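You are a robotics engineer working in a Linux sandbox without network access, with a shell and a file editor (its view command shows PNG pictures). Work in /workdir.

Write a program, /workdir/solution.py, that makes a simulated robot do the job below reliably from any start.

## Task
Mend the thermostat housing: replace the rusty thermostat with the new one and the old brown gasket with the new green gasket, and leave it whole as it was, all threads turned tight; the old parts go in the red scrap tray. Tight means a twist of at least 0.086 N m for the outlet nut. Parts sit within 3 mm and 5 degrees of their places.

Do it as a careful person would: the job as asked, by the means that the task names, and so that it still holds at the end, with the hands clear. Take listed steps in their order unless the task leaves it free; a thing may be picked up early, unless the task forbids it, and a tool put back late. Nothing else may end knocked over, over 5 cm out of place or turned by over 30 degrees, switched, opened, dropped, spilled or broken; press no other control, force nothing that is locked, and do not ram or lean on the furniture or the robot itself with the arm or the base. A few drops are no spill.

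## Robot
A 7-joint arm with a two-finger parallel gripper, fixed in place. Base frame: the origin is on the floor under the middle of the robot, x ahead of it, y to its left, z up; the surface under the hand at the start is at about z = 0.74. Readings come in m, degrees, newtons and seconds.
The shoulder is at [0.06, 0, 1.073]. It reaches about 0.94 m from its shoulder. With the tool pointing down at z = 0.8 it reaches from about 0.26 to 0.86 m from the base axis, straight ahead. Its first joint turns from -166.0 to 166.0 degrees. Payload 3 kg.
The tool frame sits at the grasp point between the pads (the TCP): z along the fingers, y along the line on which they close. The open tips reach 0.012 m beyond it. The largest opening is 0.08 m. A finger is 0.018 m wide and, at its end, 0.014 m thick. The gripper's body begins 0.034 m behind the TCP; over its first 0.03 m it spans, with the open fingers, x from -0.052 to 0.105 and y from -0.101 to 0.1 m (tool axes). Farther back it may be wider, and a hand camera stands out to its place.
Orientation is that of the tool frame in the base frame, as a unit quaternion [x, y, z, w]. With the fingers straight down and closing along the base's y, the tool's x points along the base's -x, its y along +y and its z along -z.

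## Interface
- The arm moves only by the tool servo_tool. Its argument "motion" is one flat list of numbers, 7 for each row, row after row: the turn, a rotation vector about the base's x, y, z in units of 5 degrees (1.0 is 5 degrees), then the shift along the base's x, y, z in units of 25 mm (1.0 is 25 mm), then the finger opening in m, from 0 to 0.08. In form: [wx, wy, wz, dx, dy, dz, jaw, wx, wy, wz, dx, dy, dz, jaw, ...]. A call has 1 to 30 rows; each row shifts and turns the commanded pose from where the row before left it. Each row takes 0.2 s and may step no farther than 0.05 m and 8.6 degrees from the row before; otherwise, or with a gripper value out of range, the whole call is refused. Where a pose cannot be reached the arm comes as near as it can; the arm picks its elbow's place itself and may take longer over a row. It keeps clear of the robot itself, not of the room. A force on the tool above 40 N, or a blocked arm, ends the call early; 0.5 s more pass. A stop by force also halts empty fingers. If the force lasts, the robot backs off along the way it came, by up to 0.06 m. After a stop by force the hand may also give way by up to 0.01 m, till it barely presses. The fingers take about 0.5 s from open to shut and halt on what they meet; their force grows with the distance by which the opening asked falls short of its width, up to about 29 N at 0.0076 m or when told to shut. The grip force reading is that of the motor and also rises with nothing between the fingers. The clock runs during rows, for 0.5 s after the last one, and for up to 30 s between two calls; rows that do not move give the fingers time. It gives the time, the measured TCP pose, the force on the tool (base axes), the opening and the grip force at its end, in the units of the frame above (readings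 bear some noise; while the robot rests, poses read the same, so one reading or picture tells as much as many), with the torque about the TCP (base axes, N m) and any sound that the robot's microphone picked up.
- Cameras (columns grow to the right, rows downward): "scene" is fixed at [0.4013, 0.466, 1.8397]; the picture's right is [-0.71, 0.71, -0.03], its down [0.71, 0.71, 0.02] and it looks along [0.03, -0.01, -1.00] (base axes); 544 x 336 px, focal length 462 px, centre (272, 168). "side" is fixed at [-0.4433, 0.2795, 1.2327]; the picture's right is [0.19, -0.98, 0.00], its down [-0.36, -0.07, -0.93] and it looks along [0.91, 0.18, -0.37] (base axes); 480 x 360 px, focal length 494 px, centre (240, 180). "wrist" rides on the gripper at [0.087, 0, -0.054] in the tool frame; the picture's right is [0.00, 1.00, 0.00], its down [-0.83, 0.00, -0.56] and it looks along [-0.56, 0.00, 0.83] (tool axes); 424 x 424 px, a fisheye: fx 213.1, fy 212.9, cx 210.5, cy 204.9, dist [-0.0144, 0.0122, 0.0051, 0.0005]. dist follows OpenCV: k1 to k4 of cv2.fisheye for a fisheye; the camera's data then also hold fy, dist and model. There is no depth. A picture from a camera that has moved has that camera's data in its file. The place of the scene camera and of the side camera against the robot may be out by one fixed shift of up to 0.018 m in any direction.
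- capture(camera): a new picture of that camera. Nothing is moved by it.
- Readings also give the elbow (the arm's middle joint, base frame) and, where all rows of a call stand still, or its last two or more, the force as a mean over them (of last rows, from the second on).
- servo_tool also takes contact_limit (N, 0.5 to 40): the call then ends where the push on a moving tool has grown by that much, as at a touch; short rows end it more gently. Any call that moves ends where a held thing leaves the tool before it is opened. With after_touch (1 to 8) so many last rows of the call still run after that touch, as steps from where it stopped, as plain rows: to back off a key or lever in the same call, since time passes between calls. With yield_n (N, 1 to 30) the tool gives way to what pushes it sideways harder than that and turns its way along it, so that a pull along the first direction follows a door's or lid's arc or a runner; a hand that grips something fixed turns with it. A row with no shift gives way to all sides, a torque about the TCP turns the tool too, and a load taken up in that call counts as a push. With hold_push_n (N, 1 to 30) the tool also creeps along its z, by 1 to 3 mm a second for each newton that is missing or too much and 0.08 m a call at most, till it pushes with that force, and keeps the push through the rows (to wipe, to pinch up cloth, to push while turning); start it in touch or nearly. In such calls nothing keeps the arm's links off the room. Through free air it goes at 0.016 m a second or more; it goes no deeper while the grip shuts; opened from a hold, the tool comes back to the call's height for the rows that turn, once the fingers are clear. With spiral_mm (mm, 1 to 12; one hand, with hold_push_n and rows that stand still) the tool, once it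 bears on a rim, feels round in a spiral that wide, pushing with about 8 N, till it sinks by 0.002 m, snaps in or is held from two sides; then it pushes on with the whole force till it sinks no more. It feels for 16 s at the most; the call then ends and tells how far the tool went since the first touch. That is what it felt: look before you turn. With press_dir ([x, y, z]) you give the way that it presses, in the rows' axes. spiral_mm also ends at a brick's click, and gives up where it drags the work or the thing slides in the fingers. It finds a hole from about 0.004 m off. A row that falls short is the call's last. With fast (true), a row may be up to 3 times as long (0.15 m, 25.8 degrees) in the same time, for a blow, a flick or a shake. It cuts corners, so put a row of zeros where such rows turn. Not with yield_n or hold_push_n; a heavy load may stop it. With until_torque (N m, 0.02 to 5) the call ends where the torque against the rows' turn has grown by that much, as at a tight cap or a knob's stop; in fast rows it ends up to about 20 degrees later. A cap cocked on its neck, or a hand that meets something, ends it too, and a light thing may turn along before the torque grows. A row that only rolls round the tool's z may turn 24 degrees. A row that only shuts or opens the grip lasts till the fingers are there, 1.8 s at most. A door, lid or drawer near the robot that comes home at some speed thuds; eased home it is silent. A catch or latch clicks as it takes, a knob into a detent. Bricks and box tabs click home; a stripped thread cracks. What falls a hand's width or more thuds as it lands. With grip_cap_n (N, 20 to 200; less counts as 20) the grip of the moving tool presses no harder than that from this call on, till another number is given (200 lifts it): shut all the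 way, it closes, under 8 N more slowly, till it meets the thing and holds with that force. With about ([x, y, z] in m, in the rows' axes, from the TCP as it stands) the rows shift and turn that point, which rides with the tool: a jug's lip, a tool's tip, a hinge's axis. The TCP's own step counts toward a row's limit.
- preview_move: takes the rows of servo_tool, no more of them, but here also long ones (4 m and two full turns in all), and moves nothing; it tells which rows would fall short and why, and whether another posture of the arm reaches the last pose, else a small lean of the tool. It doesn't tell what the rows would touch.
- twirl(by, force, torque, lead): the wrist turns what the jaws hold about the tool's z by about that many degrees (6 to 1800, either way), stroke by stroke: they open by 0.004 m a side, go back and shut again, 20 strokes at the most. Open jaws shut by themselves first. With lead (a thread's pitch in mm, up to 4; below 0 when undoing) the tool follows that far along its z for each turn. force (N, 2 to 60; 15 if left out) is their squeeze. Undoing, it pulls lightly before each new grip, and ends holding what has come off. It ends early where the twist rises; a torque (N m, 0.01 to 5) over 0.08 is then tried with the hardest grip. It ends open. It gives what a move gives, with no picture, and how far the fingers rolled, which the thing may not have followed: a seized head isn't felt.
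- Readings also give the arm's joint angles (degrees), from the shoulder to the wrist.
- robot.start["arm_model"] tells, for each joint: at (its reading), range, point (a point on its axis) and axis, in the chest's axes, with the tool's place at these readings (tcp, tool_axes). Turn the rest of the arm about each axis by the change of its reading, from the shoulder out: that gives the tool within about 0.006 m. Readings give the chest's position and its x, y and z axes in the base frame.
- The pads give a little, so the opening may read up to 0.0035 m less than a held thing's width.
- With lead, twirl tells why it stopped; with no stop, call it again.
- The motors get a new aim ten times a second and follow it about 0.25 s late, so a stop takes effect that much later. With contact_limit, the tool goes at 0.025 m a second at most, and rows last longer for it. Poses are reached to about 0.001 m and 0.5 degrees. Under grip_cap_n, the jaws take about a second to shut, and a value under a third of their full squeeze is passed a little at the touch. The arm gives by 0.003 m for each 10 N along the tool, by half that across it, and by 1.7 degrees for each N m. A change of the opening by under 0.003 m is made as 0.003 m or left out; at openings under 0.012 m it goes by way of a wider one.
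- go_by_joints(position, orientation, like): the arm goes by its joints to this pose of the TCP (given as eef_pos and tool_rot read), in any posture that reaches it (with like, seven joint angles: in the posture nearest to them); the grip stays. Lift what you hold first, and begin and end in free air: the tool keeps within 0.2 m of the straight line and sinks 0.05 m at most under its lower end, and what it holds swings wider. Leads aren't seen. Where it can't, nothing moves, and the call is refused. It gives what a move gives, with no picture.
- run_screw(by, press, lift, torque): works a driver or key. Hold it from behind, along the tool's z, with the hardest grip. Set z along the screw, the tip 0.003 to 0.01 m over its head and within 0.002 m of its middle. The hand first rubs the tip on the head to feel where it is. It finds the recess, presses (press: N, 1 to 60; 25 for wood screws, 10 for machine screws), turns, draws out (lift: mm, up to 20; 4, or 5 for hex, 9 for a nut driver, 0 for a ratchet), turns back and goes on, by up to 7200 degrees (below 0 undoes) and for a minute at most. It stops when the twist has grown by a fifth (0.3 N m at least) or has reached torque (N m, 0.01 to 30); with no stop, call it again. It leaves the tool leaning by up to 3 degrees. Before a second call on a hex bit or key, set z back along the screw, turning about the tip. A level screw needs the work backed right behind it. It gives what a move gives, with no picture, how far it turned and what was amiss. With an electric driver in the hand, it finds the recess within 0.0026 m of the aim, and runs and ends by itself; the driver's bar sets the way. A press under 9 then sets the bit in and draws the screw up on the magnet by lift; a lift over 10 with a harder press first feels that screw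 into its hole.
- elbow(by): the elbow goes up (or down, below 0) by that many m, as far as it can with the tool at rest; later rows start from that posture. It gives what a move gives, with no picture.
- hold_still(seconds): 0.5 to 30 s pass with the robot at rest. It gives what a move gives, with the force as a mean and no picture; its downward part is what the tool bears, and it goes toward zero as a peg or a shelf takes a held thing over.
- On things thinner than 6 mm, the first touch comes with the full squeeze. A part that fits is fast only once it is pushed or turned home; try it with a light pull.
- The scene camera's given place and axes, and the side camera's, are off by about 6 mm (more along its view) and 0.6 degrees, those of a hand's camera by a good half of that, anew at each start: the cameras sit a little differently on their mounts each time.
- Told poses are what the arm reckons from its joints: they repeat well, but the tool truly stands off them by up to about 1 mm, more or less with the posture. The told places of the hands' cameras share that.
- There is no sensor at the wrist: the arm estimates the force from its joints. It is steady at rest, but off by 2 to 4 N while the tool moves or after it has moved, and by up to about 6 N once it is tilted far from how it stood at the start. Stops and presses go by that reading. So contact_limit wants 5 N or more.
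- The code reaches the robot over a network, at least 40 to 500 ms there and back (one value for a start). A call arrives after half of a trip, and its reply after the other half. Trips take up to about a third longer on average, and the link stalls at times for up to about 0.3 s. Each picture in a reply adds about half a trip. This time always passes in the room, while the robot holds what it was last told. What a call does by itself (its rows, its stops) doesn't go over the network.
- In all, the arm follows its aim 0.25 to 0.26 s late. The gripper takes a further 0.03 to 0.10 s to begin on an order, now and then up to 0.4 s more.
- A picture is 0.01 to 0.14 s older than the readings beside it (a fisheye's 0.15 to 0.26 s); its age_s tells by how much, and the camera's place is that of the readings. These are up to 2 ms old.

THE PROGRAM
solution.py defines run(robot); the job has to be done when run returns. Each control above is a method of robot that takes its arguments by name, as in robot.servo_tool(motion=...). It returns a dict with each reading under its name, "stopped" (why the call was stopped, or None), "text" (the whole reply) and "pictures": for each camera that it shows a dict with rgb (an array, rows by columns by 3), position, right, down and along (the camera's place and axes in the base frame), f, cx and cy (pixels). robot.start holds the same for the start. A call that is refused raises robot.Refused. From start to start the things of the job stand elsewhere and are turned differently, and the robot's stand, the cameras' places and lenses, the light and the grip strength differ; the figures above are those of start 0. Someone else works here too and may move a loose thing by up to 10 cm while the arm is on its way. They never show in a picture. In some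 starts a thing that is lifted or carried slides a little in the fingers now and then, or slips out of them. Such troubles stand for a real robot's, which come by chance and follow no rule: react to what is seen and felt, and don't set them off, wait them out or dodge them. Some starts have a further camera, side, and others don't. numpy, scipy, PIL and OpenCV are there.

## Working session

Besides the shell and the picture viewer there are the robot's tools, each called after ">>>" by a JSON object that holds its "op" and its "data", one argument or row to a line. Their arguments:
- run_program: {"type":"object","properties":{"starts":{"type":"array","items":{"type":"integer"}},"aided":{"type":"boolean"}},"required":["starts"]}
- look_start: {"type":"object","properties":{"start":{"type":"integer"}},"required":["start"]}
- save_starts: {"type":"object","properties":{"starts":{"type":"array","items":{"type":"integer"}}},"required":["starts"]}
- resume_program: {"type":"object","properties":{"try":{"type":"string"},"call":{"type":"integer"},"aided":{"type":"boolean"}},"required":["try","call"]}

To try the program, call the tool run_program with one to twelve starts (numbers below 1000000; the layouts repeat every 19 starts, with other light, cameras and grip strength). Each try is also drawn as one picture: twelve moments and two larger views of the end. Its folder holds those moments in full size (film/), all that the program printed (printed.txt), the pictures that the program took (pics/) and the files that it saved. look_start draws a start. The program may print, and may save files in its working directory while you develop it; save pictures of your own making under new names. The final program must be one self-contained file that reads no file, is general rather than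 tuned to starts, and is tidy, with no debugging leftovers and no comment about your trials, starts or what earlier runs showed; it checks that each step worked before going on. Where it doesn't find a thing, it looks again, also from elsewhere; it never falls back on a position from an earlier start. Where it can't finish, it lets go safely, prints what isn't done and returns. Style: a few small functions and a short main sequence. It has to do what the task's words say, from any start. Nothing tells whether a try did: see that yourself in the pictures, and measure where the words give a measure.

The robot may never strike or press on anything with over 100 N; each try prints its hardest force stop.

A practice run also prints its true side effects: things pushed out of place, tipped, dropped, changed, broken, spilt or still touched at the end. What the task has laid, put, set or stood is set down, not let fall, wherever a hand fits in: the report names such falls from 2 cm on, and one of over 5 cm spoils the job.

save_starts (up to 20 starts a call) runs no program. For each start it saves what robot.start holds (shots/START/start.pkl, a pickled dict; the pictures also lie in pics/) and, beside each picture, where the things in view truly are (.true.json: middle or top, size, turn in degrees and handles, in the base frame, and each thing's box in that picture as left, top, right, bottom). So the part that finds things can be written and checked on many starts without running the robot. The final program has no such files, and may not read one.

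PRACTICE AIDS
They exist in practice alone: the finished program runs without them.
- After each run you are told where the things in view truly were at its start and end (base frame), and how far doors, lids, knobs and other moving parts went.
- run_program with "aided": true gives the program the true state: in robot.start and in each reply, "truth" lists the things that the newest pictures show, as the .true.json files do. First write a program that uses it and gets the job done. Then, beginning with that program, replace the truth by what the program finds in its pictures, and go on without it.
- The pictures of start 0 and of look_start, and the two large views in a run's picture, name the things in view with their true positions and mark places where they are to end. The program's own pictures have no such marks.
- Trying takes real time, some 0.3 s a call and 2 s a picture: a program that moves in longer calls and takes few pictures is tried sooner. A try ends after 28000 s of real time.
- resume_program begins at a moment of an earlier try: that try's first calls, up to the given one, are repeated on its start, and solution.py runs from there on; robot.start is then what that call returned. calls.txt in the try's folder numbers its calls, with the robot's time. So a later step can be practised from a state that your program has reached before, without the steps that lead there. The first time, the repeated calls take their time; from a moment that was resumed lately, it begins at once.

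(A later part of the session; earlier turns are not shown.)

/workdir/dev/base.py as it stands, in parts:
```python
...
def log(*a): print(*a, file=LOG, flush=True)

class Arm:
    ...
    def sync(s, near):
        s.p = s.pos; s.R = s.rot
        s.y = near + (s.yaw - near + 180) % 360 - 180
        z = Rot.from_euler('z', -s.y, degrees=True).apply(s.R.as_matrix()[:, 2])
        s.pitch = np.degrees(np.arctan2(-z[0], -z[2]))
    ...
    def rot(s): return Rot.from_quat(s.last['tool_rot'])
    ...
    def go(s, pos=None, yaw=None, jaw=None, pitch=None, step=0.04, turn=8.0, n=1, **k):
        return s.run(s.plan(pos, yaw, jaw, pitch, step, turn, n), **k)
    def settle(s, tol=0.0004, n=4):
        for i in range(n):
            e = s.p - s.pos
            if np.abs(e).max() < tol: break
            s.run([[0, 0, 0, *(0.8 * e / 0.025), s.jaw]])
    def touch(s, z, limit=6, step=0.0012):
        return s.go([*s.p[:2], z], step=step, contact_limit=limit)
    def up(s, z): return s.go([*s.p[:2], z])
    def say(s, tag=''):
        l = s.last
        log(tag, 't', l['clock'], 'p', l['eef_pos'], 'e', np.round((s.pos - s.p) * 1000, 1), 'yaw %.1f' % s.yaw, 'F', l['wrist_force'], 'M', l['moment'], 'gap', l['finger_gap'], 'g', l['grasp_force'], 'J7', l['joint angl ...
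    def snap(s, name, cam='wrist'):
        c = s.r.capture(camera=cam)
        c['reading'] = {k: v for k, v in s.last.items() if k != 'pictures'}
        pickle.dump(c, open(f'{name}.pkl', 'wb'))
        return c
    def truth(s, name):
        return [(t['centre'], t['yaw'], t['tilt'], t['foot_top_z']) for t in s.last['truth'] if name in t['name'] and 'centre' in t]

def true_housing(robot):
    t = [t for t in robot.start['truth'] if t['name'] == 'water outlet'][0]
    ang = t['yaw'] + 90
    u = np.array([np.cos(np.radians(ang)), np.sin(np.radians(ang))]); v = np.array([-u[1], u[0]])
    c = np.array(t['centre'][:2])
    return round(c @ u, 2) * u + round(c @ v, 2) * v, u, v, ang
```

```bash
cd /workdir; cat > dev/e9.py <<'EOF'
def run(robot):
    a = Arm(robot); a.jaw = 0.024
    a.sync(165)
    u = np.array([1, 1]) / 2 ** .5; v = np.array([-1, 1]) / 2 ** .5; H = 0.68 * u
    N = H - 0.052 * v
    a.snap('s0')
    nut = lambda: [t[1] for t in a.truth('nut') if t[0][2] > 0.8]
    for k in range(3):
        a.go([*N, 0.8425], 165, jaw=0.024); a.settle(0.0006)
        a.go(jaw=0); a.say('grip')
        for y in range(160, 104, -5):
            a.go(yaw=y); l = a.last
            log(y, 'yaw %.1f' % a.yaw, nut(), 'Mz', l['moment'][2], 'gap', l['finger_gap'], 'F', l['wrist_force'], [x for x in l['text'].split('\n') if not x.startswith(('clock', 'eef', 'tool_rot', 'wrist_f', 'moment', 'finger', 'grasp', 'joint', 'elbow', 'chest'))])
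        a.go(jaw=0.024); a.say('open'); log(nut())
    a.up(0.87); a.snap('s1')
EOF
cat dev/base.py dev/e9.py > solution.py
```

```text
(no output)
```

>>> {"op": "resume_program", "data": {
  "try": "009_start0",
  "call": 356,
  "aided": true
}}

```text
start 0: the program ran to its end; ended at 655 s after 51 calls; force stops 0; side effects: none; picture: runs/010_start0/film.png
truly, at the start (base frame, m): new thermostat middle [0.335, 0.357, 0.765], turned 130.0 degrees; new green gasket middle [0.65, 0.204, 0.749], turned 30.0 degrees; water outlet middle [0.481, 0.481, 0.85], turned -45.0 degrees; outlet nut middle [0.444, 0.518, 0.829], turned -45.0 degrees; outlet nut middle [0.518, 0.444, 0.829], turned -45.0 degrees; rusty thermostat middle [0.481, 0.481, 0.805], turned -45.0 degrees; old brown gasket middle [0.473, 0.473, 0.819], turned -45.0 degrees; red scrap tray inside top [0.276, 0.686, 0.744], turned -45.0 degrees; thermostat rest middle [0.587, 0.318, 0.756], turned -45.0 degrees
truly, at the end (base frame, m): new green gasket middle [0.474, 0.473, 0.819], turned -45.0 degrees; water outlet middle [0.481, 0.482, 0.85], turned -45.0 degrees; outlet nut middle [0.282, 0.48, 0.746], turned 75.0 degrees; outlet nut middle [0.518, 0.444, 0.829], turned 13.0 degrees; rusty thermostat middle [0.303, 0.616, 0.769], turned -45.0 degrees; old brown gasket middle [0.25, 0.704, 0.753], turned -45.0 degrees; red scrap tray inside top [0.276, 0.686, 0.744], turned -45.0 degrees; thermostat rest middle [0.587, 0.318, 0.756], turned -45.0 degrees; leaflet middle [0.634, 0.681, 0.873], turned -33.0 degrees; red scrap tray middle [0.276, 0.686, 0.755], turned -45.0 degrees
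```

```bash
cd /workdir; R=$(ls -d runs/* | tail -1); echo $R; cat $R/log.txt | cut -c1-190; tail -1 $R/calls.txt
```

```text
runs/010_start0
grip t 611.8 p [0.5175, 0.4442, 0.8427] e [-0.1  0.1  0.2] yaw 165.1 F [-0.6, -0.1, 0.0] M [-0.05, -0.01, 0.13] gap 0.0125 g 28.7 J7 -142.2  
160 yaw 159.8 [70.0] Mz 0.14 gap 0.0125 F [0.1, -0.1, 1.0] []
155 yaw 155.0 [65.0] Mz 0.14 gap 0.0125 F [0.9, 1.0, -1.7] []
150 yaw 149.9 [60.0] Mz 0.09 gap 0.0125 F [0.7, 0.7, -0.9] []
145 yaw 145.0 [55.0] Mz 0.03 gap 0.0125 F [-0.9, 0.1, -0.8] []
140 yaw 139.9 [50.0] Mz 0.15 gap 0.0125 F [0.9, -1.0, -2.1] []
135 yaw 134.9 [45.0] Mz 0.18 gap 0.0125 F [0.2, -1.3, -1.2] []
130 yaw 130.0 [40.0] Mz -0.1 gap 0.0125 F [-0.4, 0.3, 0.3] []
125 yaw 124.8 [35.0] Mz 0.21 gap 0.0125 F [-0.1, -0.6, 0.5] []
120 yaw 120.0 [30.0] Mz 0.14 gap 0.0125 F [1.0, 0.6, -0.3] []
115 yaw 114.9 [25.0] Mz 0.12 gap 0.0125 F [0.8, 0.3, 0.5] []
110 yaw 110.0 [21.0] Mz 0.14 gap 0.0125 F [-0.7, -0.7, -1.4] []
105 yaw 105.1 [17.0] Mz 0.22 gap 0.0125 F [-0.3, -0.3, -1.0] []
open t 622.9 p [0.5176, 0.4443, 0.8424] e [-0.   0.2 -0.1] yaw 105.0 F [0.0, -0.5, -1.4] M [-0.06, 0.06, 0.09] gap 0.0245 g 0.0 J7 -96.0  
[17.0]
grip t 626.2 p [0.5176, 0.4443, 0.8427] e [-0.   0.2  0.2] yaw 165.0 F [-1.3, -1.9, -0.2] M [0.01, -0.2, 0.15] gap 0.0125 g 28.8 J7 -142.4  
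160 yaw 160.3 [15.0] Mz 0.39 gap 0.0125 F [0.4, -0.6, -0.4] []
155 yaw 155.0 [14.0] Mz 0.21 gap 0.013 F [0.5, -0.7, -1.1] []
150 yaw 150.1 [14.0] Mz 0.38 gap 0.0134 F [0.7, -0.3, 1.1] []
145 yaw 145.3 [14.0] Mz 0.13 gap 0.0137 F [1.7, -1.5, -0.2] []
140 yaw 140.1 [14.0] Mz 0.13 gap 0.0139 F [0.4, 0.2, -0.6] []
135 yaw 134.8 [14.0] Mz 0.19 gap 0.0139 F [0.9, -1.9, 0.7] []
130 yaw 130.1 [14.0] Mz 0.17 gap 0.0139 F [0.6, -1.0, -0.7] []
125 yaw 124.9 [14.0] Mz 0.09 gap 0.0137 F [0.9, -0.1, 0.7] []
120 yaw 120.0 [14.0] Mz 0.05 gap 0.0134 F [1.8, -0.8, -0.1] []
115 yaw 114.7 [14.0] Mz -0.03 gap 0.0132 F [2.0, -2.2, -1.3] []
110 yaw 109.4 [14.0] Mz -0.06 gap 0.0125 F [0.8, -3.9, 3.0] []
105 yaw 104.8 [14.0] Mz 0.11 gap 0.0122 F [2.8, -2.9, 2.2] []
open t 637.9 p [0.5179, 0.4436, 0.8431] e [ 0.3 -0.5  0.6] yaw 104.9 F [0.1, -1.7, -0.4] M [0.15, 0.1, -0.01] gap 0.0242 g 0.0 J7 -96.2  
[14.0]
grip t 642.8 p [0.5174, 0.4442, 0.8427] e [-0.2  0.1  0.2] yaw 164.7 F [-0.2, 0.1, -0.7] M [0.07, 0.16, 0.12] gap 0.0125 g 28.6 J7 -141.8  
160 yaw 160.4 [14.0] Mz 0.32 gap 0.0125 F [-0.9, 1.4, -0.6] []
155 yaw 155.2 [14.0] Mz 0.04 gap 0.013 F [-0.9, -0.6, -1.7] []
150 yaw 150.3 [13.0] Mz 0.1 gap 0.0132 F [0.5, -1.6, 0.1] []
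145 yaw 145.1 [13.0] Mz 0.26 gap 0.0137 F [-0.3, -0.3, -0.3] []
140 yaw 140.1 [13.0] Mz 0.16 gap 0.0139 F [0.5, 0.3, 0.8] []
135 yaw 134.7 [13.0] Mz 0.07 gap 0.0139 F [-1.6, 0.1, -1.1] []
130 yaw 130.0 [13.0] Mz 0.24 gap 0.0139 F [-0.1, -1.0, -1.4] []
125 yaw 125.0 [13.0] Mz 0.01 gap 0.0137 F [1.4, -0.9, -0.7] []
120 yaw 119.9 [13.0] Mz 0.0 gap 0.0134 F [0.6, -0.6, 0.3] []
115 yaw 114.8 [13.0] Mz 0.03 gap 0.0132 F [1.0, -1.0, -1.6] []
110 yaw 109.6 [13.0] Mz 0.04 gap 0.0125 F [2.0, -1.4, 0.6] []
105 yaw 104.7 [13.0] Mz 0.02 gap 0.0122 F [1.0, -3.2, -0.9] []
open t 654.3 p [0.5173, 0.4441, 0.8435] e [-0.3  0.   1. ] yaw 104.7 F [0.6, -0.9, 0.1] M [0.21, 0.04, 0.26] gap 0.0242 g 0.1 J7 -95.7  
[13.0]
407 655.2 s capture
```

```bash
cd /workdir; cat > dev/e10.py <<'EOF'
def thing(a, name):
    t = [t for t in a.last['truth'] if t['name'] == name]
    return t[0] if t else None

def brief(t): return None if t is None else (t['centre'], t['yaw'], t['tilt'])

def near_yaw(y, xy, period):
    az = np.degrees(np.arctan2(xy[1], xy[0] - 0.06)) + 30
    return az + (y - az + period / 2) % period - period / 2

def cycle(a, name, k, H):
    t = thing(a, name)
    if t is None or t['tilt'] > 3 or t['foot_top_z'][0] > 0.742: return False
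    def grip(t):
        P = np.array(t['centre'][:2])
        if 'gasket' in name:
            g = np.radians(t['yaw']); return P + 0.045 * np.array([np.sin(g), -np.cos(g)]), 0.7575, 0.016
        return P, 0.792, 0.03
    P, z, jaw = grip(t)
    if np.hypot(P[0] - 0.06, P[1]) > 0.785 or np.linalg.norm(P - H) < 0.15: return False
    y = near_yaw(t['yaw'], P, 180)
    a.go([*P, 0.93], y, jaw=jaw, pitch=0); a.go([*P, z + 0.06])
    c = a.snap(f'{name[-6:]}{k}_a'); a.last['truth'] = c['truth']
    t2 = thing(a, name)
    if t2 is None: return False
    if brief(t2) != brief(t):
        log('MOVED', name, brief(t), brief(t2), a.last['clock']); a.up(0.93); return True
    a.go([*P, z + 0.02]); a.settle(0.0007); a.touch(z, step=0.004)
    a.go(jaw=0); g0 = a.last['finger_gap']
    def rel():
        t = thing(a, name); return None if t is None else (np.round(a.rot.inv().apply(np.array(t['centre']) - a.pos) * 1000).tolist(), round(t['yaw'] - a.yaw), t['tilt'])
    log('grip', name, a.last['clock'], g0, a.last['grasp_force'], rel())
    d = -P / np.linalg.norm(P) * 0.1
    for tag, p in (('lift', [*P, z + 0.11]), ('out', [*P + d, z + 0.11]), ('back', [*P, z + 0.11]), ('down', [*P, z + 0.015])):
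        a.go(p, step=0.02)
        log('  ', tag, a.last['clock'], a.last['eef_pos'], a.last['finger_gap'], rel(), a.last['stopped'] or '', [l for l in a.last['text'].split('\n') if 'sound' in l or 'hear' in l] or '')
        if a.last['stopped'] or a.last['finger_gap'] < g0 / 2:
            a.go([*a.p[:2], 0.9], jaw=0.08); c = a.snap(f'drop{name[-6:]}{k}'); a.last['truth'] = c['truth']
            log('DROP', name, tag, brief(thing(a, name))); a.up(0.93)
            return True
    if k == 0: a.snap(f'{name[-6:]}{k}_b')
    a.touch(z - 0.004, step=0.002); a.go(jaw=jaw); a.up(0.93)
    return True

def run(robot):
    a = Arm(robot)
    H, u, v, ang = true_housing(robot)
    a.go([*H - 0.08 * u, 1.03], ang); a.snap('over0')
    for k, (du, dv, z, y, p) in enumerate([(-0.01, 0, 0.93, 0, 0), (0, -0.03, 0.93, 90, -15), (0, 0.0, 0.93, 170, 0), (0, 0.03, 0.93, -70, 15)]):
        a.go([*H + du * u + dv * v, z], ang + y, pitch=p); a.snap(f'cal{k}')
    a.go([*H - 0.06 * u - 0.2 * v, 1.03], ang, pitch=0); c = a.snap('over1'); a.last['truth'] = c['truth']
    for k in range(4):
        for name in ('new thermostat', 'new green gasket'):
            if thing(a, name) is None:
                c = a.snap('sc', 'scene'); a.last['truth'] = c['truth']
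            cycle(a, name, k, H)
EOF
cat dev/base.py dev/e10.py > solution.py
```

```text
(no output)
```

>>> {"op": "run_program", "data": {
  "starts": [1,2,3,4,5,6,7,8,9,10,11,13],
  "aided": true
}}

```text
start 1: the program ran to its end; ended at 113 s after 83 calls; force stops 0; side effects: none; picture: runs/011_start1/film.png
truly, at the start (base frame, m): new thermostat middle [0.735, -0.228, 0.765], turned 168.0 degrees; new green gasket middle [0.562, -0.385, 0.749], turned -90.0 degrees; water outlet middle [0.63, -0.05, 0.85], turned -90.0 degrees; outlet nut middle [0.63, 0.002, 0.829], turned -90.0 degrees; outlet nut middle [0.63, -0.102, 0.829], turned -90.0 degrees; rusty thermostat middle [0.63, -0.05, 0.805], turned -90.0 degrees; old brown gasket middle [0.62, -0.05, 0.819], turned -90.0 degrees; red scrap tray inside top [0.63, 0.24, 0.744], turned -90.0 degrees; thermostat rest middle [0.59, -0.24, 0.756], turned -90.0 degrees
truly, at the end (base frame, m): new thermostat middle [0.675, -0.333, 0.763], turned 164.0 degrees; new green gasket middle [0.566, -0.385, 0.749], turned -90.0 degrees; water outlet middle [0.63, -0.05, 0.85], turned -90.0 degrees; outlet nut middle [0.63, 0.002, 0.829], turned -90.0 degrees; outlet nut middle [0.63, -0.102, 0.829], turned -90.0 degrees; rusty thermostat middle [0.63, -0.05, 0.805], turned -90.0 degrees; old brown gasket middle [0.62, -0.05, 0.819], turned -90.0 degrees; red scrap tray inside top [0.63, 0.24, 0.744], turned -90.0 degrees; thermostat rest middle [0.59, -0.24, 0.756], turned -90.0 degrees

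start 2: the program ran to its end; ended at 110 s after 70 calls; force stops 0; side effects: none; picture: runs/011_start2/film.png
truly, at the start (base frame, m): new thermostat middle [0.342, 0.596, 0.765], turned -6.0 degrees; new green gasket middle [0.572, 0.244, 0.749], turned -57.0 degrees; water outlet middle [0.481, 0.622, 0.85], turned -45.0 degrees; outlet nut middle [0.444, 0.659, 0.829], turned -45.0 degrees; outlet nut middle [0.518, 0.585, 0.829], turned -45.0 degrees; old brown gasket middle [0.473, 0.615, 0.819], turned -45.0 degrees; red scrap tray inside top [0.276, 0.827, 0.744], turned -45.0 degrees
truly, at the end (base frame, m): new thermostat middle [0.342, 0.596, 0.765], turned -6.0 degrees; new green gasket middle [0.571, 0.244, 0.749], turned -57.0 degrees; water outlet middle [0.481, 0.622, 0.85], turned -45.0 degrees; outlet nut middle [0.444, 0.659, 0.829], turned -45.0 degrees; outlet nut middle [0.518, 0.585, 0.829], turned -45.0 degrees; old brown gasket middle [0.473, 0.615, 0.819], turned -45.0 degrees; red scrap tray inside top [0.276, 0.827, 0.744], turned -45.0 degrees; thermostat rest middle [0.587, 0.46, 0.756], turned -45.0 degrees

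start 3: the program ran to its end; ended at 95 s after 68 calls; force stops 0; side effects: none; picture: runs/011_start3/film.png
truly, at the start (base frame, m): new thermostat middle [0.489, 0.448, 0.765], turned 19.0 degrees; new green gasket middle [0.82, 0.154, 0.749], turned -150.0 degrees; water outlet middle [0.587, 0.516, 0.85], turned -45.0 degrees; outlet nut middle [0.55, 0.553, 0.829], turned -45.0 degrees; outlet nut middle [0.624, 0.479, 0.829], turned -45.0 degrees; old brown gasket middle [0.579, 0.509, 0.819], turned -45.0 degrees; red scrap tray inside top [0.382, 0.721, 0.744], turned -45.0 degrees
truly, at the end (base frame, m): new thermostat middle [0.489, 0.448, 0.765], turned 19.0 degrees; new green gasket middle [0.821, 0.153, 0.749], turned -150.0 degrees; water outlet middle [0.587, 0.516, 0.85], turned -45.0 degrees; outlet nut middle [0.55, 0.553, 0.829], turned -45.0 degrees; outlet nut middle [0.624, 0.479, 0.829], turned -45.0 degrees; old brown gasket middle [0.579, 0.509, 0.819], turned -45.0 degrees; red scrap tray inside top [0.382, 0.721, 0.744], turned -45.0 degrees; thermostat rest middle [0.693, 0.354, 0.756], turned -45.0 degrees

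start 4: the program ran to its end; ended at 199 s after 127 calls; force stops 0; side effects: none; picture: runs/011_start4/film.png
truly, at the start (base frame, m): new thermostat middle [0.747, 0.337, 0.765], turned -12.0 degrees; new green gasket middle [0.651, 0.241, 0.749], turned -86.0 degrees; water outlet middle [0.445, 0.516, 0.85], turned -45.0 degrees; outlet nut middle [0.409, 0.553, 0.829], turned -45.0 degrees; outlet nut middle [0.482, 0.479, 0.829], turned -45.0 degrees; rusty thermostat middle [0.445, 0.516, 0.805], turned -45.0 degrees; old brown gasket middle [0.438, 0.509, 0.819], turned -45.0 degrees; red scrap tray inside top [0.24, 0.721, 0.744], turned -45.0 degrees; red scrap tray middle [0.24, 0.721, 0.755], turned -45.0 degrees
truly, at the end (base frame, m): new thermostat middle [0.748, 0.338, 0.766], turned -12.0 degrees; new green gasket middle [0.65, 0.241, 0.749], turned -86.0 degrees; water outlet middle [0.445, 0.516, 0.85], turned -45.0 degrees; outlet nut middle [0.409, 0.553, 0.829], turned -45.0 degrees; outlet nut middle [0.482, 0.479, 0.829], turned -45.0 degrees; rusty thermostat middle [0.445, 0.516, 0.805], turned -45.0 degrees; old brown gasket middle [0.438, 0.509, 0.819], turned -45.0 degrees; red scrap tray inside top [0.24, 0.721, 0.744], turned -45.0 degrees; thermostat rest middle [0.552, 0.354, 0.756], turned -45.0 degrees; leaflet middle [0.745, 0.656, 0.873], turned -34.0 degrees

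start 5: the program ran to its end; ended at 97 s after 59 calls; force stops 0; side effects: none; picture: runs/011_start5/film.png
truly, at the start (base frame, m): new thermostat middle [0.546, 0.48, 0.765], turned 52.0 degrees; new green gasket middle [0.726, 0.389, 0.749], turned 180.0 degrees; water outlet middle [0.41, 0.552, 0.85], turned -45.0 degrees; outlet nut middle [0.373, 0.588, 0.829], turned -45.0 degrees; outlet nut middle [0.447, 0.515, 0.829], turned -45.0 degrees; old brown gasket middle [0.403, 0.544, 0.819], turned -45.0 degrees; red scrap tray inside top [0.205, 0.757, 0.744], turned -45.0 degrees
truly, at the end (base frame, m): new thermostat middle [0.626, 0.438, 0.763], turned 53.0 degrees; new green gasket middle [0.726, 0.389, 0.749], turned 180.0 degrees; water outlet middle [0.41, 0.552, 0.85], turned -45.0 degrees; outlet nut middle [0.373, 0.588, 0.829], turned -45.0 degrees; outlet nut middle [0.447, 0.515, 0.829], turned -45.0 degrees; old brown gasket middle [0.403, 0.544, 0.819], turned -45.0 degrees; red scrap tray inside top [0.205, 0.757, 0.744], turned -45.0 degrees; thermostat rest middle [0.516, 0.389, 0.756], turned -45.0 degrees; leaflet middle [0.56, 0.757, 0.873], turned -29.0 degrees

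start 6: the program ran to its end; ended at 79 s after 60 calls; force stops 0; side effects: none; picture: runs/011_start6/film.png
truly, at the start (base frame, m): new thermostat middle [0.655, 0.535, 0.765], turned -138.0 degrees; new green gasket middle [0.578, 0.189, 0.749], turned 114.0 degrees; water outlet middle [0.445, 0.516, 0.85], turned -45.0 degrees; outlet nut middle [0.409, 0.553, 0.829], turned -45.0 degrees; outlet nut middle [0.482, 0.479, 0.829], turned -45.0 degrees; rusty thermostat middle [0.445, 0.516, 0.805], turned -45.0 degrees; old brown gasket middle [0.438, 0.509, 0.819], turned -45.0 degrees; red scrap tray inside top [0.24, 0.721, 0.744], turned -45.0 degrees; thermostat rest middle [0.552, 0.354, 0.756], turned -45.0 degrees
truly, at the end (base frame, m): new thermostat middle [0.655, 0.535, 0.765], turned -138.0 degrees; new green gasket middle [0.613, 0.242, 0.749], turned 114.0 degrees; water outlet middle [0.445, 0.516, 0.85], turned -45.0 degrees; outlet nut middle [0.409, 0.553, 0.829], turned -45.0 degrees; outlet nut middle [0.482, 0.479, 0.829], turned -45.0 degrees; rusty thermostat middle [0.445, 0.516, 0.805], turned -45.0 degrees; old brown gasket middle [0.438, 0.509, 0.819], turned -45.0 degrees; red scrap tray inside top [0.24, 0.721, 0.744], turned -45.0 degrees; thermostat rest middle [0.552, 0.354, 0.756], turned -45.0 degrees

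start 7: the program ran to its end; ended at 178 s after 124 calls; force stops 0; side effects: none; picture: runs/011_start7/film.png
truly, at the start (base frame, m): new thermostat middle [0.668, -0.318, 0.765], turned -97.0 degrees; new green gasket middle [0.673, -0.154, 0.749], turned 154.0 degrees; water outlet middle [0.58, 0.0, 0.85], turned -90.0 degrees; outlet nut middle [0.58, 0.052, 0.829], turned -90.0 degrees; outlet nut middle [0.58, -0.052, 0.829], turned -90.0 degrees; old brown gasket middle [0.569, 0.0, 0.819], turned -90.0 degrees; red scrap tray inside top [0.58, 0.29, 0.744], turned -90.0 degrees
truly, at the end (base frame, m): new thermostat middle [0.668, -0.319, 0.766], turned -97.0 degrees; new green gasket middle [0.672, -0.151, 0.749], turned 154.0 degrees; water outlet middle [0.58, 0.0, 0.85], turned -90.0 degrees; outlet nut middle [0.58, 0.052, 0.829], turned -90.0 degrees; outlet nut middle [0.58, -0.052, 0.829], turned -90.0 degrees; old brown gasket middle [0.569, 0.0, 0.819], turned -90.0 degrees; red scrap tray inside top [0.58, 0.29, 0.744], turned -90.0 degrees; leaflet middle [0.875, -0.085, 0.873], turned -87.0 degrees; thermostat rest middle [0.54, -0.19, 0.756], turned -90.0 degrees

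start 8: the program ran to its end; ended at 167 s after 112 calls; force stops 0; side effects: none; picture: runs/011_start8/film.png
truly, at the start (base frame, m): new thermostat middle [0.645, -0.177, 0.765], turned -118.0 degrees; new green gasket middle [0.417, -0.301, 0.749], turned 104.0 degrees; water outlet middle [0.58, 0.0, 0.85], turned -90.0 degrees; outlet nut middle [0.58, 0.052, 0.829], turned -90.0 degrees; outlet nut middle [0.58, -0.052, 0.829], turned -90.0 degrees; old brown gasket middle [0.569, 0.0, 0.819], turned -90.0 degrees; red scrap tray inside top [0.58, 0.29, 0.744], turned -90.0 degrees; thermostat rest middle [0.54, -0.19, 0.756], turned -90.0 degrees
truly, at the end (base frame, m): new thermostat middle [0.629, -0.211, 0.763], turned -117.0 degrees; new green gasket middle [0.417, -0.3, 0.749], turned 104.0 degrees; water outlet middle [0.58, 0.0, 0.85], turned -90.0 degrees; outlet nut middle [0.58, 0.052, 0.829], turned -90.0 degrees; outlet nut middle [0.58, -0.052, 0.829], turned -90.0 degrees; old brown gasket middle [0.569, 0.0, 0.819], turned -90.0 degrees; red scrap tray inside top [0.58, 0.29, 0.744], turned -90.0 degrees; thermostat rest middle [0.54, -0.19, 0.756], turned -90.0 degrees

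start 9: the program ran to its end; ended at 93 s after 70 calls; force stops 0; side effects: none; picture: runs/011_start9/film.png
truly, at the start (base frame, m): new thermostat middle [0.508, 0.559, 0.765], turned -94.0 degrees; new green gasket middle [0.735, 0.152, 0.749], turned -3.0 degrees; water outlet middle [0.516, 0.445, 0.85], turned -45.0 degrees; outlet nut middle [0.479, 0.482, 0.829], turned -45.0 degrees; outlet nut middle [0.553, 0.409, 0.829], turned -45.0 degrees; old brown gasket middle [0.509, 0.438, 0.819], turned -45.0 degrees; red scrap tray inside top [0.311, 0.651, 0.744], turned -45.0 degrees; thermostat rest middle [0.622, 0.283, 0.756], turned -45.0 degrees
truly, at the end (base frame, m): new thermostat middle [0.508, 0.559, 0.765], turned -94.0 degrees; new green gasket middle [0.735, 0.154, 0.749], turned -3.0 degrees; water outlet middle [0.516, 0.445, 0.85], turned -45.0 degrees; outlet nut middle [0.479, 0.482, 0.829], turned -45.0 degrees; outlet nut middle [0.553, 0.409, 0.829], turned -45.0 degrees; old brown gasket middle [0.509, 0.438, 0.819], turned -45.0 degrees; red scrap tray inside top [0.311, 0.651, 0.744], turned -45.0 degrees; thermostat rest middle [0.622, 0.283, 0.756], turned -45.0 degrees

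start 10: the program ran to its end; ended at 118 s after 69 calls; force stops 0; side effects: none; picture: runs/011_start10/film.png
truly, at the start (base frame, m): new thermostat middle [0.34, 0.558, 0.765], turned -129.0 degrees; new green gasket middle [0.657, 0.222, 0.749], turned 77.0 degrees; water outlet middle [0.445, 0.516, 0.85], turned -45.0 degrees; outlet nut middle [0.409, 0.553, 0.829], turned -45.0 degrees; outlet nut middle [0.482, 0.479, 0.829], turned -45.0 degrees; old brown gasket middle [0.438, 0.509, 0.819], turned -45.0 degrees; red scrap tray inside top [0.24, 0.721, 0.744], turned -45.0 degrees
truly, at the end (base frame, m): new thermostat middle [0.34, 0.558, 0.765], turned -129.0 degrees; new green gasket middle [0.654, 0.223, 0.749], turned 77.0 degrees; water outlet middle [0.445, 0.516, 0.85], turned -45.0 degrees; outlet nut middle [0.409, 0.553, 0.829], turned -45.0 degrees; outlet nut middle [0.482, 0.479, 0.829], turned -45.0 degrees; old brown gasket middle [0.438, 0.509, 0.819], turned -45.0 degrees; red scrap tray inside top [0.24, 0.721, 0.744], turned -45.0 degrees; thermostat rest middle [0.552, 0.354, 0.756], turned -45.0 degrees; leaflet middle [0.691, 0.589, 0.873], turned -50.0 degrees

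start 11: the program ran to its end; ended at 220 s after 119 calls; force stops 0; side effects: none; picture: runs/011_start11/film.png
truly, at the start (base frame, m): new thermostat middle [0.628, 0.39, 0.765], turned 45.0 degrees; new green gasket middle [0.719, 0.253, 0.749], turned 147.0 degrees; water outlet middle [0.445, 0.516, 0.85], turned -45.0 degrees; outlet nut middle [0.409, 0.553, 0.829], turned -45.0 degrees; outlet nut middle [0.482, 0.479, 0.829], turned -45.0 degrees; old brown gasket middle [0.438, 0.509, 0.819], turned -45.0 degrees; red scrap tray inside top [0.24, 0.721, 0.744], turned -45.0 degrees
truly, at the end (base frame, m): new thermostat middle [0.628, 0.39, 0.766], turned 45.0 degrees; new green gasket middle [0.672, 0.183, 0.749], turned 148.0 degrees; water outlet middle [0.445, 0.516, 0.85], turned -45.0 degrees; outlet nut middle [0.409, 0.553, 0.829], turned -45.0 degrees; outlet nut middle [0.482, 0.479, 0.829], turned -45.0 degrees; old brown gasket middle [0.438, 0.509, 0.819], turned -45.0 degrees; red scrap tray inside top [0.24, 0.721, 0.744], turned -45.0 degrees; thermostat rest middle [0.552, 0.354, 0.756], turned -45.0 degrees; leaflet middle [0.709, 0.628, 0.873], turned -28.0 degrees

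start 13: the program ran to its end; ended at 133 s after 89 calls; force stops 0; side effects: none; picture: runs/011_start13/film.png
truly, at the start (base frame, m): new thermostat middle [0.598, 0.478, 0.765], turned 88.0 degrees; new green gasket middle [0.671, 0.303, 0.749], turned 42.0 degrees; water outlet middle [0.445, 0.516, 0.85], turned -45.0 degrees; outlet nut middle [0.409, 0.553, 0.829], turned -45.0 degrees; outlet nut middle [0.482, 0.479, 0.829], turned -45.0 degrees; rusty thermostat middle [0.445, 0.516, 0.805], turned -45.0 degrees; old brown gasket middle [0.438, 0.509, 0.819], turned -45.0 degrees; red scrap tray inside top [0.24, 0.721, 0.744], turned -45.0 degrees
truly, at the end (base frame, m): new thermostat middle [0.629, 0.427, 0.763], turned 68.0 degrees; new green gasket middle [0.671, 0.303, 0.749], turned 42.0 degrees; water outlet middle [0.445, 0.516, 0.85], turned -45.0 degrees; outlet nut middle [0.409, 0.553, 0.829], turned -45.0 degrees; outlet nut middle [0.482, 0.479, 0.829], turned -45.0 degrees; rusty thermostat middle [0.445, 0.516, 0.805], turned -45.0 degrees; old brown gasket middle [0.438, 0.509, 0.819], turned -45.0 degrees; red scrap tray inside top [0.24, 0.721, 0.744], turned -45.0 degrees; thermostat rest middle [0.552, 0.354, 0.756], turned -45.0 degrees; leaflet middle [0.712, 0.673, 0.873], turned -47.0 degrees
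```

```bash
cd /workdir; for R in runs/011_*; do echo "== $R grips $(grep -c ^grip $R/log.txt) F $(grep ^grip $R/log.txt | head -1 | awk '{print $(NF-5)}')"; grep "MOVED\|DROP\|left" $R/log.txt | cut -c1-200; done
```

```text
== runs/011_start1 grips 5 F 22.2
== runs/011_start10 grips 4 F 43.9
== runs/011_start11 grips 8 F 40.9
== runs/011_start13 grips 5 F 44.0
MOVED new thermostat ([0.598, 0.478, 0.766], 88.0, 0) ([0.617, 0.447, 0.765], 67.0, 62) 72.1
== runs/011_start2 grips 4 F 25.3
== runs/011_start3 grips 4 F 33.0
   down 55.3 [0.7974, 0.1926, 0.7728] 0.0 ([-1.0, -45.0, 24.0], -180, 0) stopped in row 5: the held thing left the tool; the commanded pose is now the measured one 
DROP new green gasket down ([0.821, 0.154, 0.749], -150.0, 0)
== runs/011_start4 grips 8 F 37.1
== runs/011_start5 grips 3 F 41.0
MOVED new thermostat ([0.547, 0.481, 0.766], 52.0, 0) ([0.626, 0.438, 0.763], 52.0, 60) 94.9
== runs/011_start6 grips 3 F 28.0
MOVED new green gasket ([0.578, 0.189, 0.749], 114.0, 0) ([0.58, 0.191, 0.749], 114.0, 0) 42.3
== runs/011_start7 grips 8 F 23.6
== runs/011_start8 grips 7 F 28.3
   lift 123.1 [0.6448, -0.1772, 0.8568] 0.0 ([37.0, -2.0, 94.0], -179, 61) stopped in row 4: the held thing left the tool; the commanded pose is now the measured one 
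DROP new thermostat lift ([0.629, -0.211, 0.763], -117.0, 61)
== runs/011_start9 grips 4 F 33.6
```

```bash
cd /workdir; ls; ls dev runs; cat dev/base.py; echo ------; cat dev/e10.py
```

```text
dev
pics
runs
shots
solution.py
start0
tmp
dev:
base.py
e1.py
e10.py
e2.py
e3.py
e4.py
e5.py
e6.py
e7.py
e8.py
e9.py
mont.py

runs:
002_start0
003_start0
004_start0
005_start0
005_start12
005_start17
006_start0
006_start8
007_start0
008_start0
009_start0
010_start0
011_start1
011_start10
011_start11
011_start13
011_start2
011_start3
011_start4
011_start5
011_start6
011_start7
011_start8
011_start9
import numpy as np, cv2, pickle, time
from scipy.spatial.transform import Rotation as Rot

def tool_R(yaw, pitch=0.0):
    return Rot.from_euler('ZY', [yaw, 180 + pitch], degrees=True)

LOG = open('log.txt', 'w')
def log(*a): print(*a, file=LOG, flush=True)

class Arm:
    def __init__(s, robot):
        s.r = robot; s.last = robot.start; s.jaw = min(0.08, robot.start['finger_gap'])
        s.sync(0.0)
    def sync(s, near):
        s.p = s.pos; s.R = s.rot
        s.y = near + (s.yaw - near + 180) % 360 - 180
        z = Rot.from_euler('z', -s.y, degrees=True).apply(s.R.as_matrix()[:, 2])
        s.pitch = np.degrees(np.arctan2(-z[0], -z[2]))
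    @property
    def pos(s): return np.array(s.last['eef_pos'])
    @property
    def rot(s): return Rot.from_quat(s.last['tool_rot'])
    @property
    def yaw(s):
        y = s.rot.as_matrix()[:, 1]
        return np.degrees(np.arctan2(-y[0], y[1]))
    def plan(s, pos=None, yaw=None, jaw=None, pitch=None, step=0.04, turn=8.0, n=1):
        pos = s.p if pos is None else np.array(pos, float)
        yaw = s.y if yaw is None else yaw
        pitch = s.pitch if pitch is None else pitch
        if jaw is not None: s.jaw = jaw
        n = int(max(n, np.ceil(np.linalg.norm(pos - s.p) / step - 1e-6), np.ceil(np.hypot(yaw - s.y, pitch - s.pitch) / turn - 1e-6)))
        rows = []
        for i in range(1, n + 1):
            R = tool_R(s.y + (yaw - s.y) * i / n, s.pitch + (pitch - s.pitch) * i / n)
            rows.append(list((R * s.R.inv()).as_rotvec(degrees=True) / 5) + list((pos - s.p) / n / 0.025) + [s.jaw])
            s.R = R
        s.p, s.y, s.pitch = pos, yaw, pitch
        return rows
    def run(s, rows, **k):
        for i in range(0, len(rows), 30):
            s.last = s.r.servo_tool(motion=[float(v) for r in rows[i:i + 30] for v in r], **k)
            if s.last['stopped']:
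                s.sync(s.y); break
        return s.last
    def go(s, pos=None, yaw=None, jaw=None, pitch=None, step=0.04, turn=8.0, n=1, **k):
        return s.run(s.plan(pos, yaw, jaw, pitch, step, turn, n), **k)
    def settle(s, tol=0.0004, n=4):
        for i in range(n):
            e = s.p - s.pos
            if np.abs(e).max() < tol: break
            s.run([[0, 0, 0, *(0.8 * e / 0.025), s.jaw]])
    def touch(s, z, limit=6, step=0.0012):
        return s.go([*s.p[:2], z], step=step, contact_limit=limit)
    def up(s, z): return s.go([*s.p[:2], z])
    def say(s, tag=''):
        l = s.last
        log(tag, 't', l['clock'], 'p', l['eef_pos'], 'e', np.round((s.pos - s.p) * 1000, 1), 'yaw %.1f' % s.yaw, 'F', l['wrist_force'], 'M', l['moment'], 'gap', l['finger_gap'], 'g', l['grasp_force'], 'J7', l['joint angles'][6], l['stopped'] or '', [k + ':' + str(l[k]) for k in l if 'sound' in k or 'hear' in k] or '')
    def snap(s, name, cam='wrist'):
        c = s.r.capture(camera=cam)
        c['reading'] = {k: v for k, v in s.last.items() if k != 'pictures'}
        pickle.dump(c, open(f'{name}.pkl', 'wb'))
        return c
    def truth(s, name):
        return [(t['centre'], t['yaw'], t['tilt'], t['foot_top_z']) for t in s.last['truth'] if name in t['name'] and 'centre' in t]

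def true_housing(robot):
    t = [t for t in robot.start['truth'] if t['name'] == 'water outlet'][0]
    ang = t['yaw'] + 90
    u = np.array([np.cos(np.radians(ang)), np.sin(np.radians(ang))]); v = np.array([-u[1], u[0]])
    c = np.array(t['centre'][:2])
    return round(c @ u, 2) * u + round(c @ v, 2) * v, u, v, ang
------
def thing(a, name):
    t = [t for t in a.last['truth'] if t['name'] == name]
    return t[0] if t else None

def brief(t): return None if t is None else (t['centre'], t['yaw'], t['tilt'])

def near_yaw(y, xy, period):
    az = np.degrees(np.arctan2(xy[1], xy[0] - 0.06)) + 30
    return az + (y - az + period / 2) % period - period / 2

def cycle(a, name, k, H):
    t = thing(a, name)
    if t is None or t['tilt'] > 3 or t['foot_top_z'][0] > 0.742: return False
    def grip(t):
        P = np.array(t['centre'][:2])
        if 'gasket' in name:
            g = np.radians(t['yaw']); return P + 0.045 * np.array([np.sin(g), -np.cos(g)]), 0.7575, 0.016
        return P, 0.792, 0.03
    P, z, jaw = grip(t)
    if np.hypot(P[0] - 0.06, P[1]) > 0.785 or np.linalg.norm(P - H) < 0.15: return False
    y = near_yaw(t['yaw'], P, 180)
    a.go([*P, 0.93], y, jaw=jaw, pitch=0); a.go([*P, z + 0.06])
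    c = a.snap(f'{name[-6:]}{k}_a'); a.last['truth'] = c['truth']
    t2 = thing(a, name)
    if t2 is None: return False
    if brief(t2) != brief(t):
        log('MOVED', name, brief(t), brief(t2), a.last['clock']); a.up(0.93); return True
    a.go([*P, z + 0.02]); a.settle(0.0007); a.touch(z, step=0.004)
    a.go(jaw=0); g0 = a.last['finger_gap']
    def rel():
        t = thing(a, name); return None if t is None else (np.round(a.rot.inv().apply(np.array(t['centre']) - a.pos) * 1000).tolist(), round(t['yaw'] - a.yaw), t['tilt'])
    log('grip', name, a.last['clock'], g0, a.last['grasp_force'], rel())
    d = -P / np.linalg.norm(P) * 0.1
    for tag, p in (('lift', [*P, z + 0.11]), ('out', [*P + d, z + 0.11]), ('back', [*P, z + 0.11]), ('down', [*P, z + 0.015])):
        a.go(p, step=0.02)
        log('  ', tag, a.last['clock'], a.last['eef_pos'], a.last['finger_gap'], rel(), a.last['stopped'] or '', [l for l in a.last['text'].split('\n') if 'sound' in l or 'hear' in l] or '')
        if a.last['stopped'] or a.last['finger_gap'] < g0 / 2:
            a.go([*a.p[:2], 0.9], jaw=0.08); c = a.snap(f'drop{name[-6:]}{k}'); a.last['truth'] = c['truth']
            log('DROP', name, tag, brief(thing(a, name))); a.up(0.93)
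            return True
    if k == 0: a.snap(f'{name[-6:]}{k}_b')
    a.touch(z - 0.004, step=0.002); a.go(jaw=jaw); a.up(0.93)
    return True

def run(robot):
    a = Arm(robot)
    H, u, v, ang = true_housing(robot)
    a.go([*H - 0.08 * u, 1.03], ang); a.snap('over0')
    for k, (du, dv, z, y, p) in enumerate([(-0.01, 0, 0.93, 0, 0), (0, -0.03, 0.93, 90, -15), (0, 0.0, 0.93, 170, 0), (0, 0.03, 0.93, -70, 15)]):
        a.go([*H + du * u + dv * v, z], ang + y, pitch=p); a.snap(f'cal{k}')
    a.go([*H - 0.06 * u - 0.2 * v, 1.03], ang, pitch=0); c = a.snap('over1'); a.last['truth'] = c['truth']
    for k in range(4):
        for name in ('new thermostat', 'new green gasket'):
            if thing(a, name) is None:
                c = a.snap('sc', 'scene'); a.last['truth'] = c['truth']
            cycle(a, name, k, H)
```

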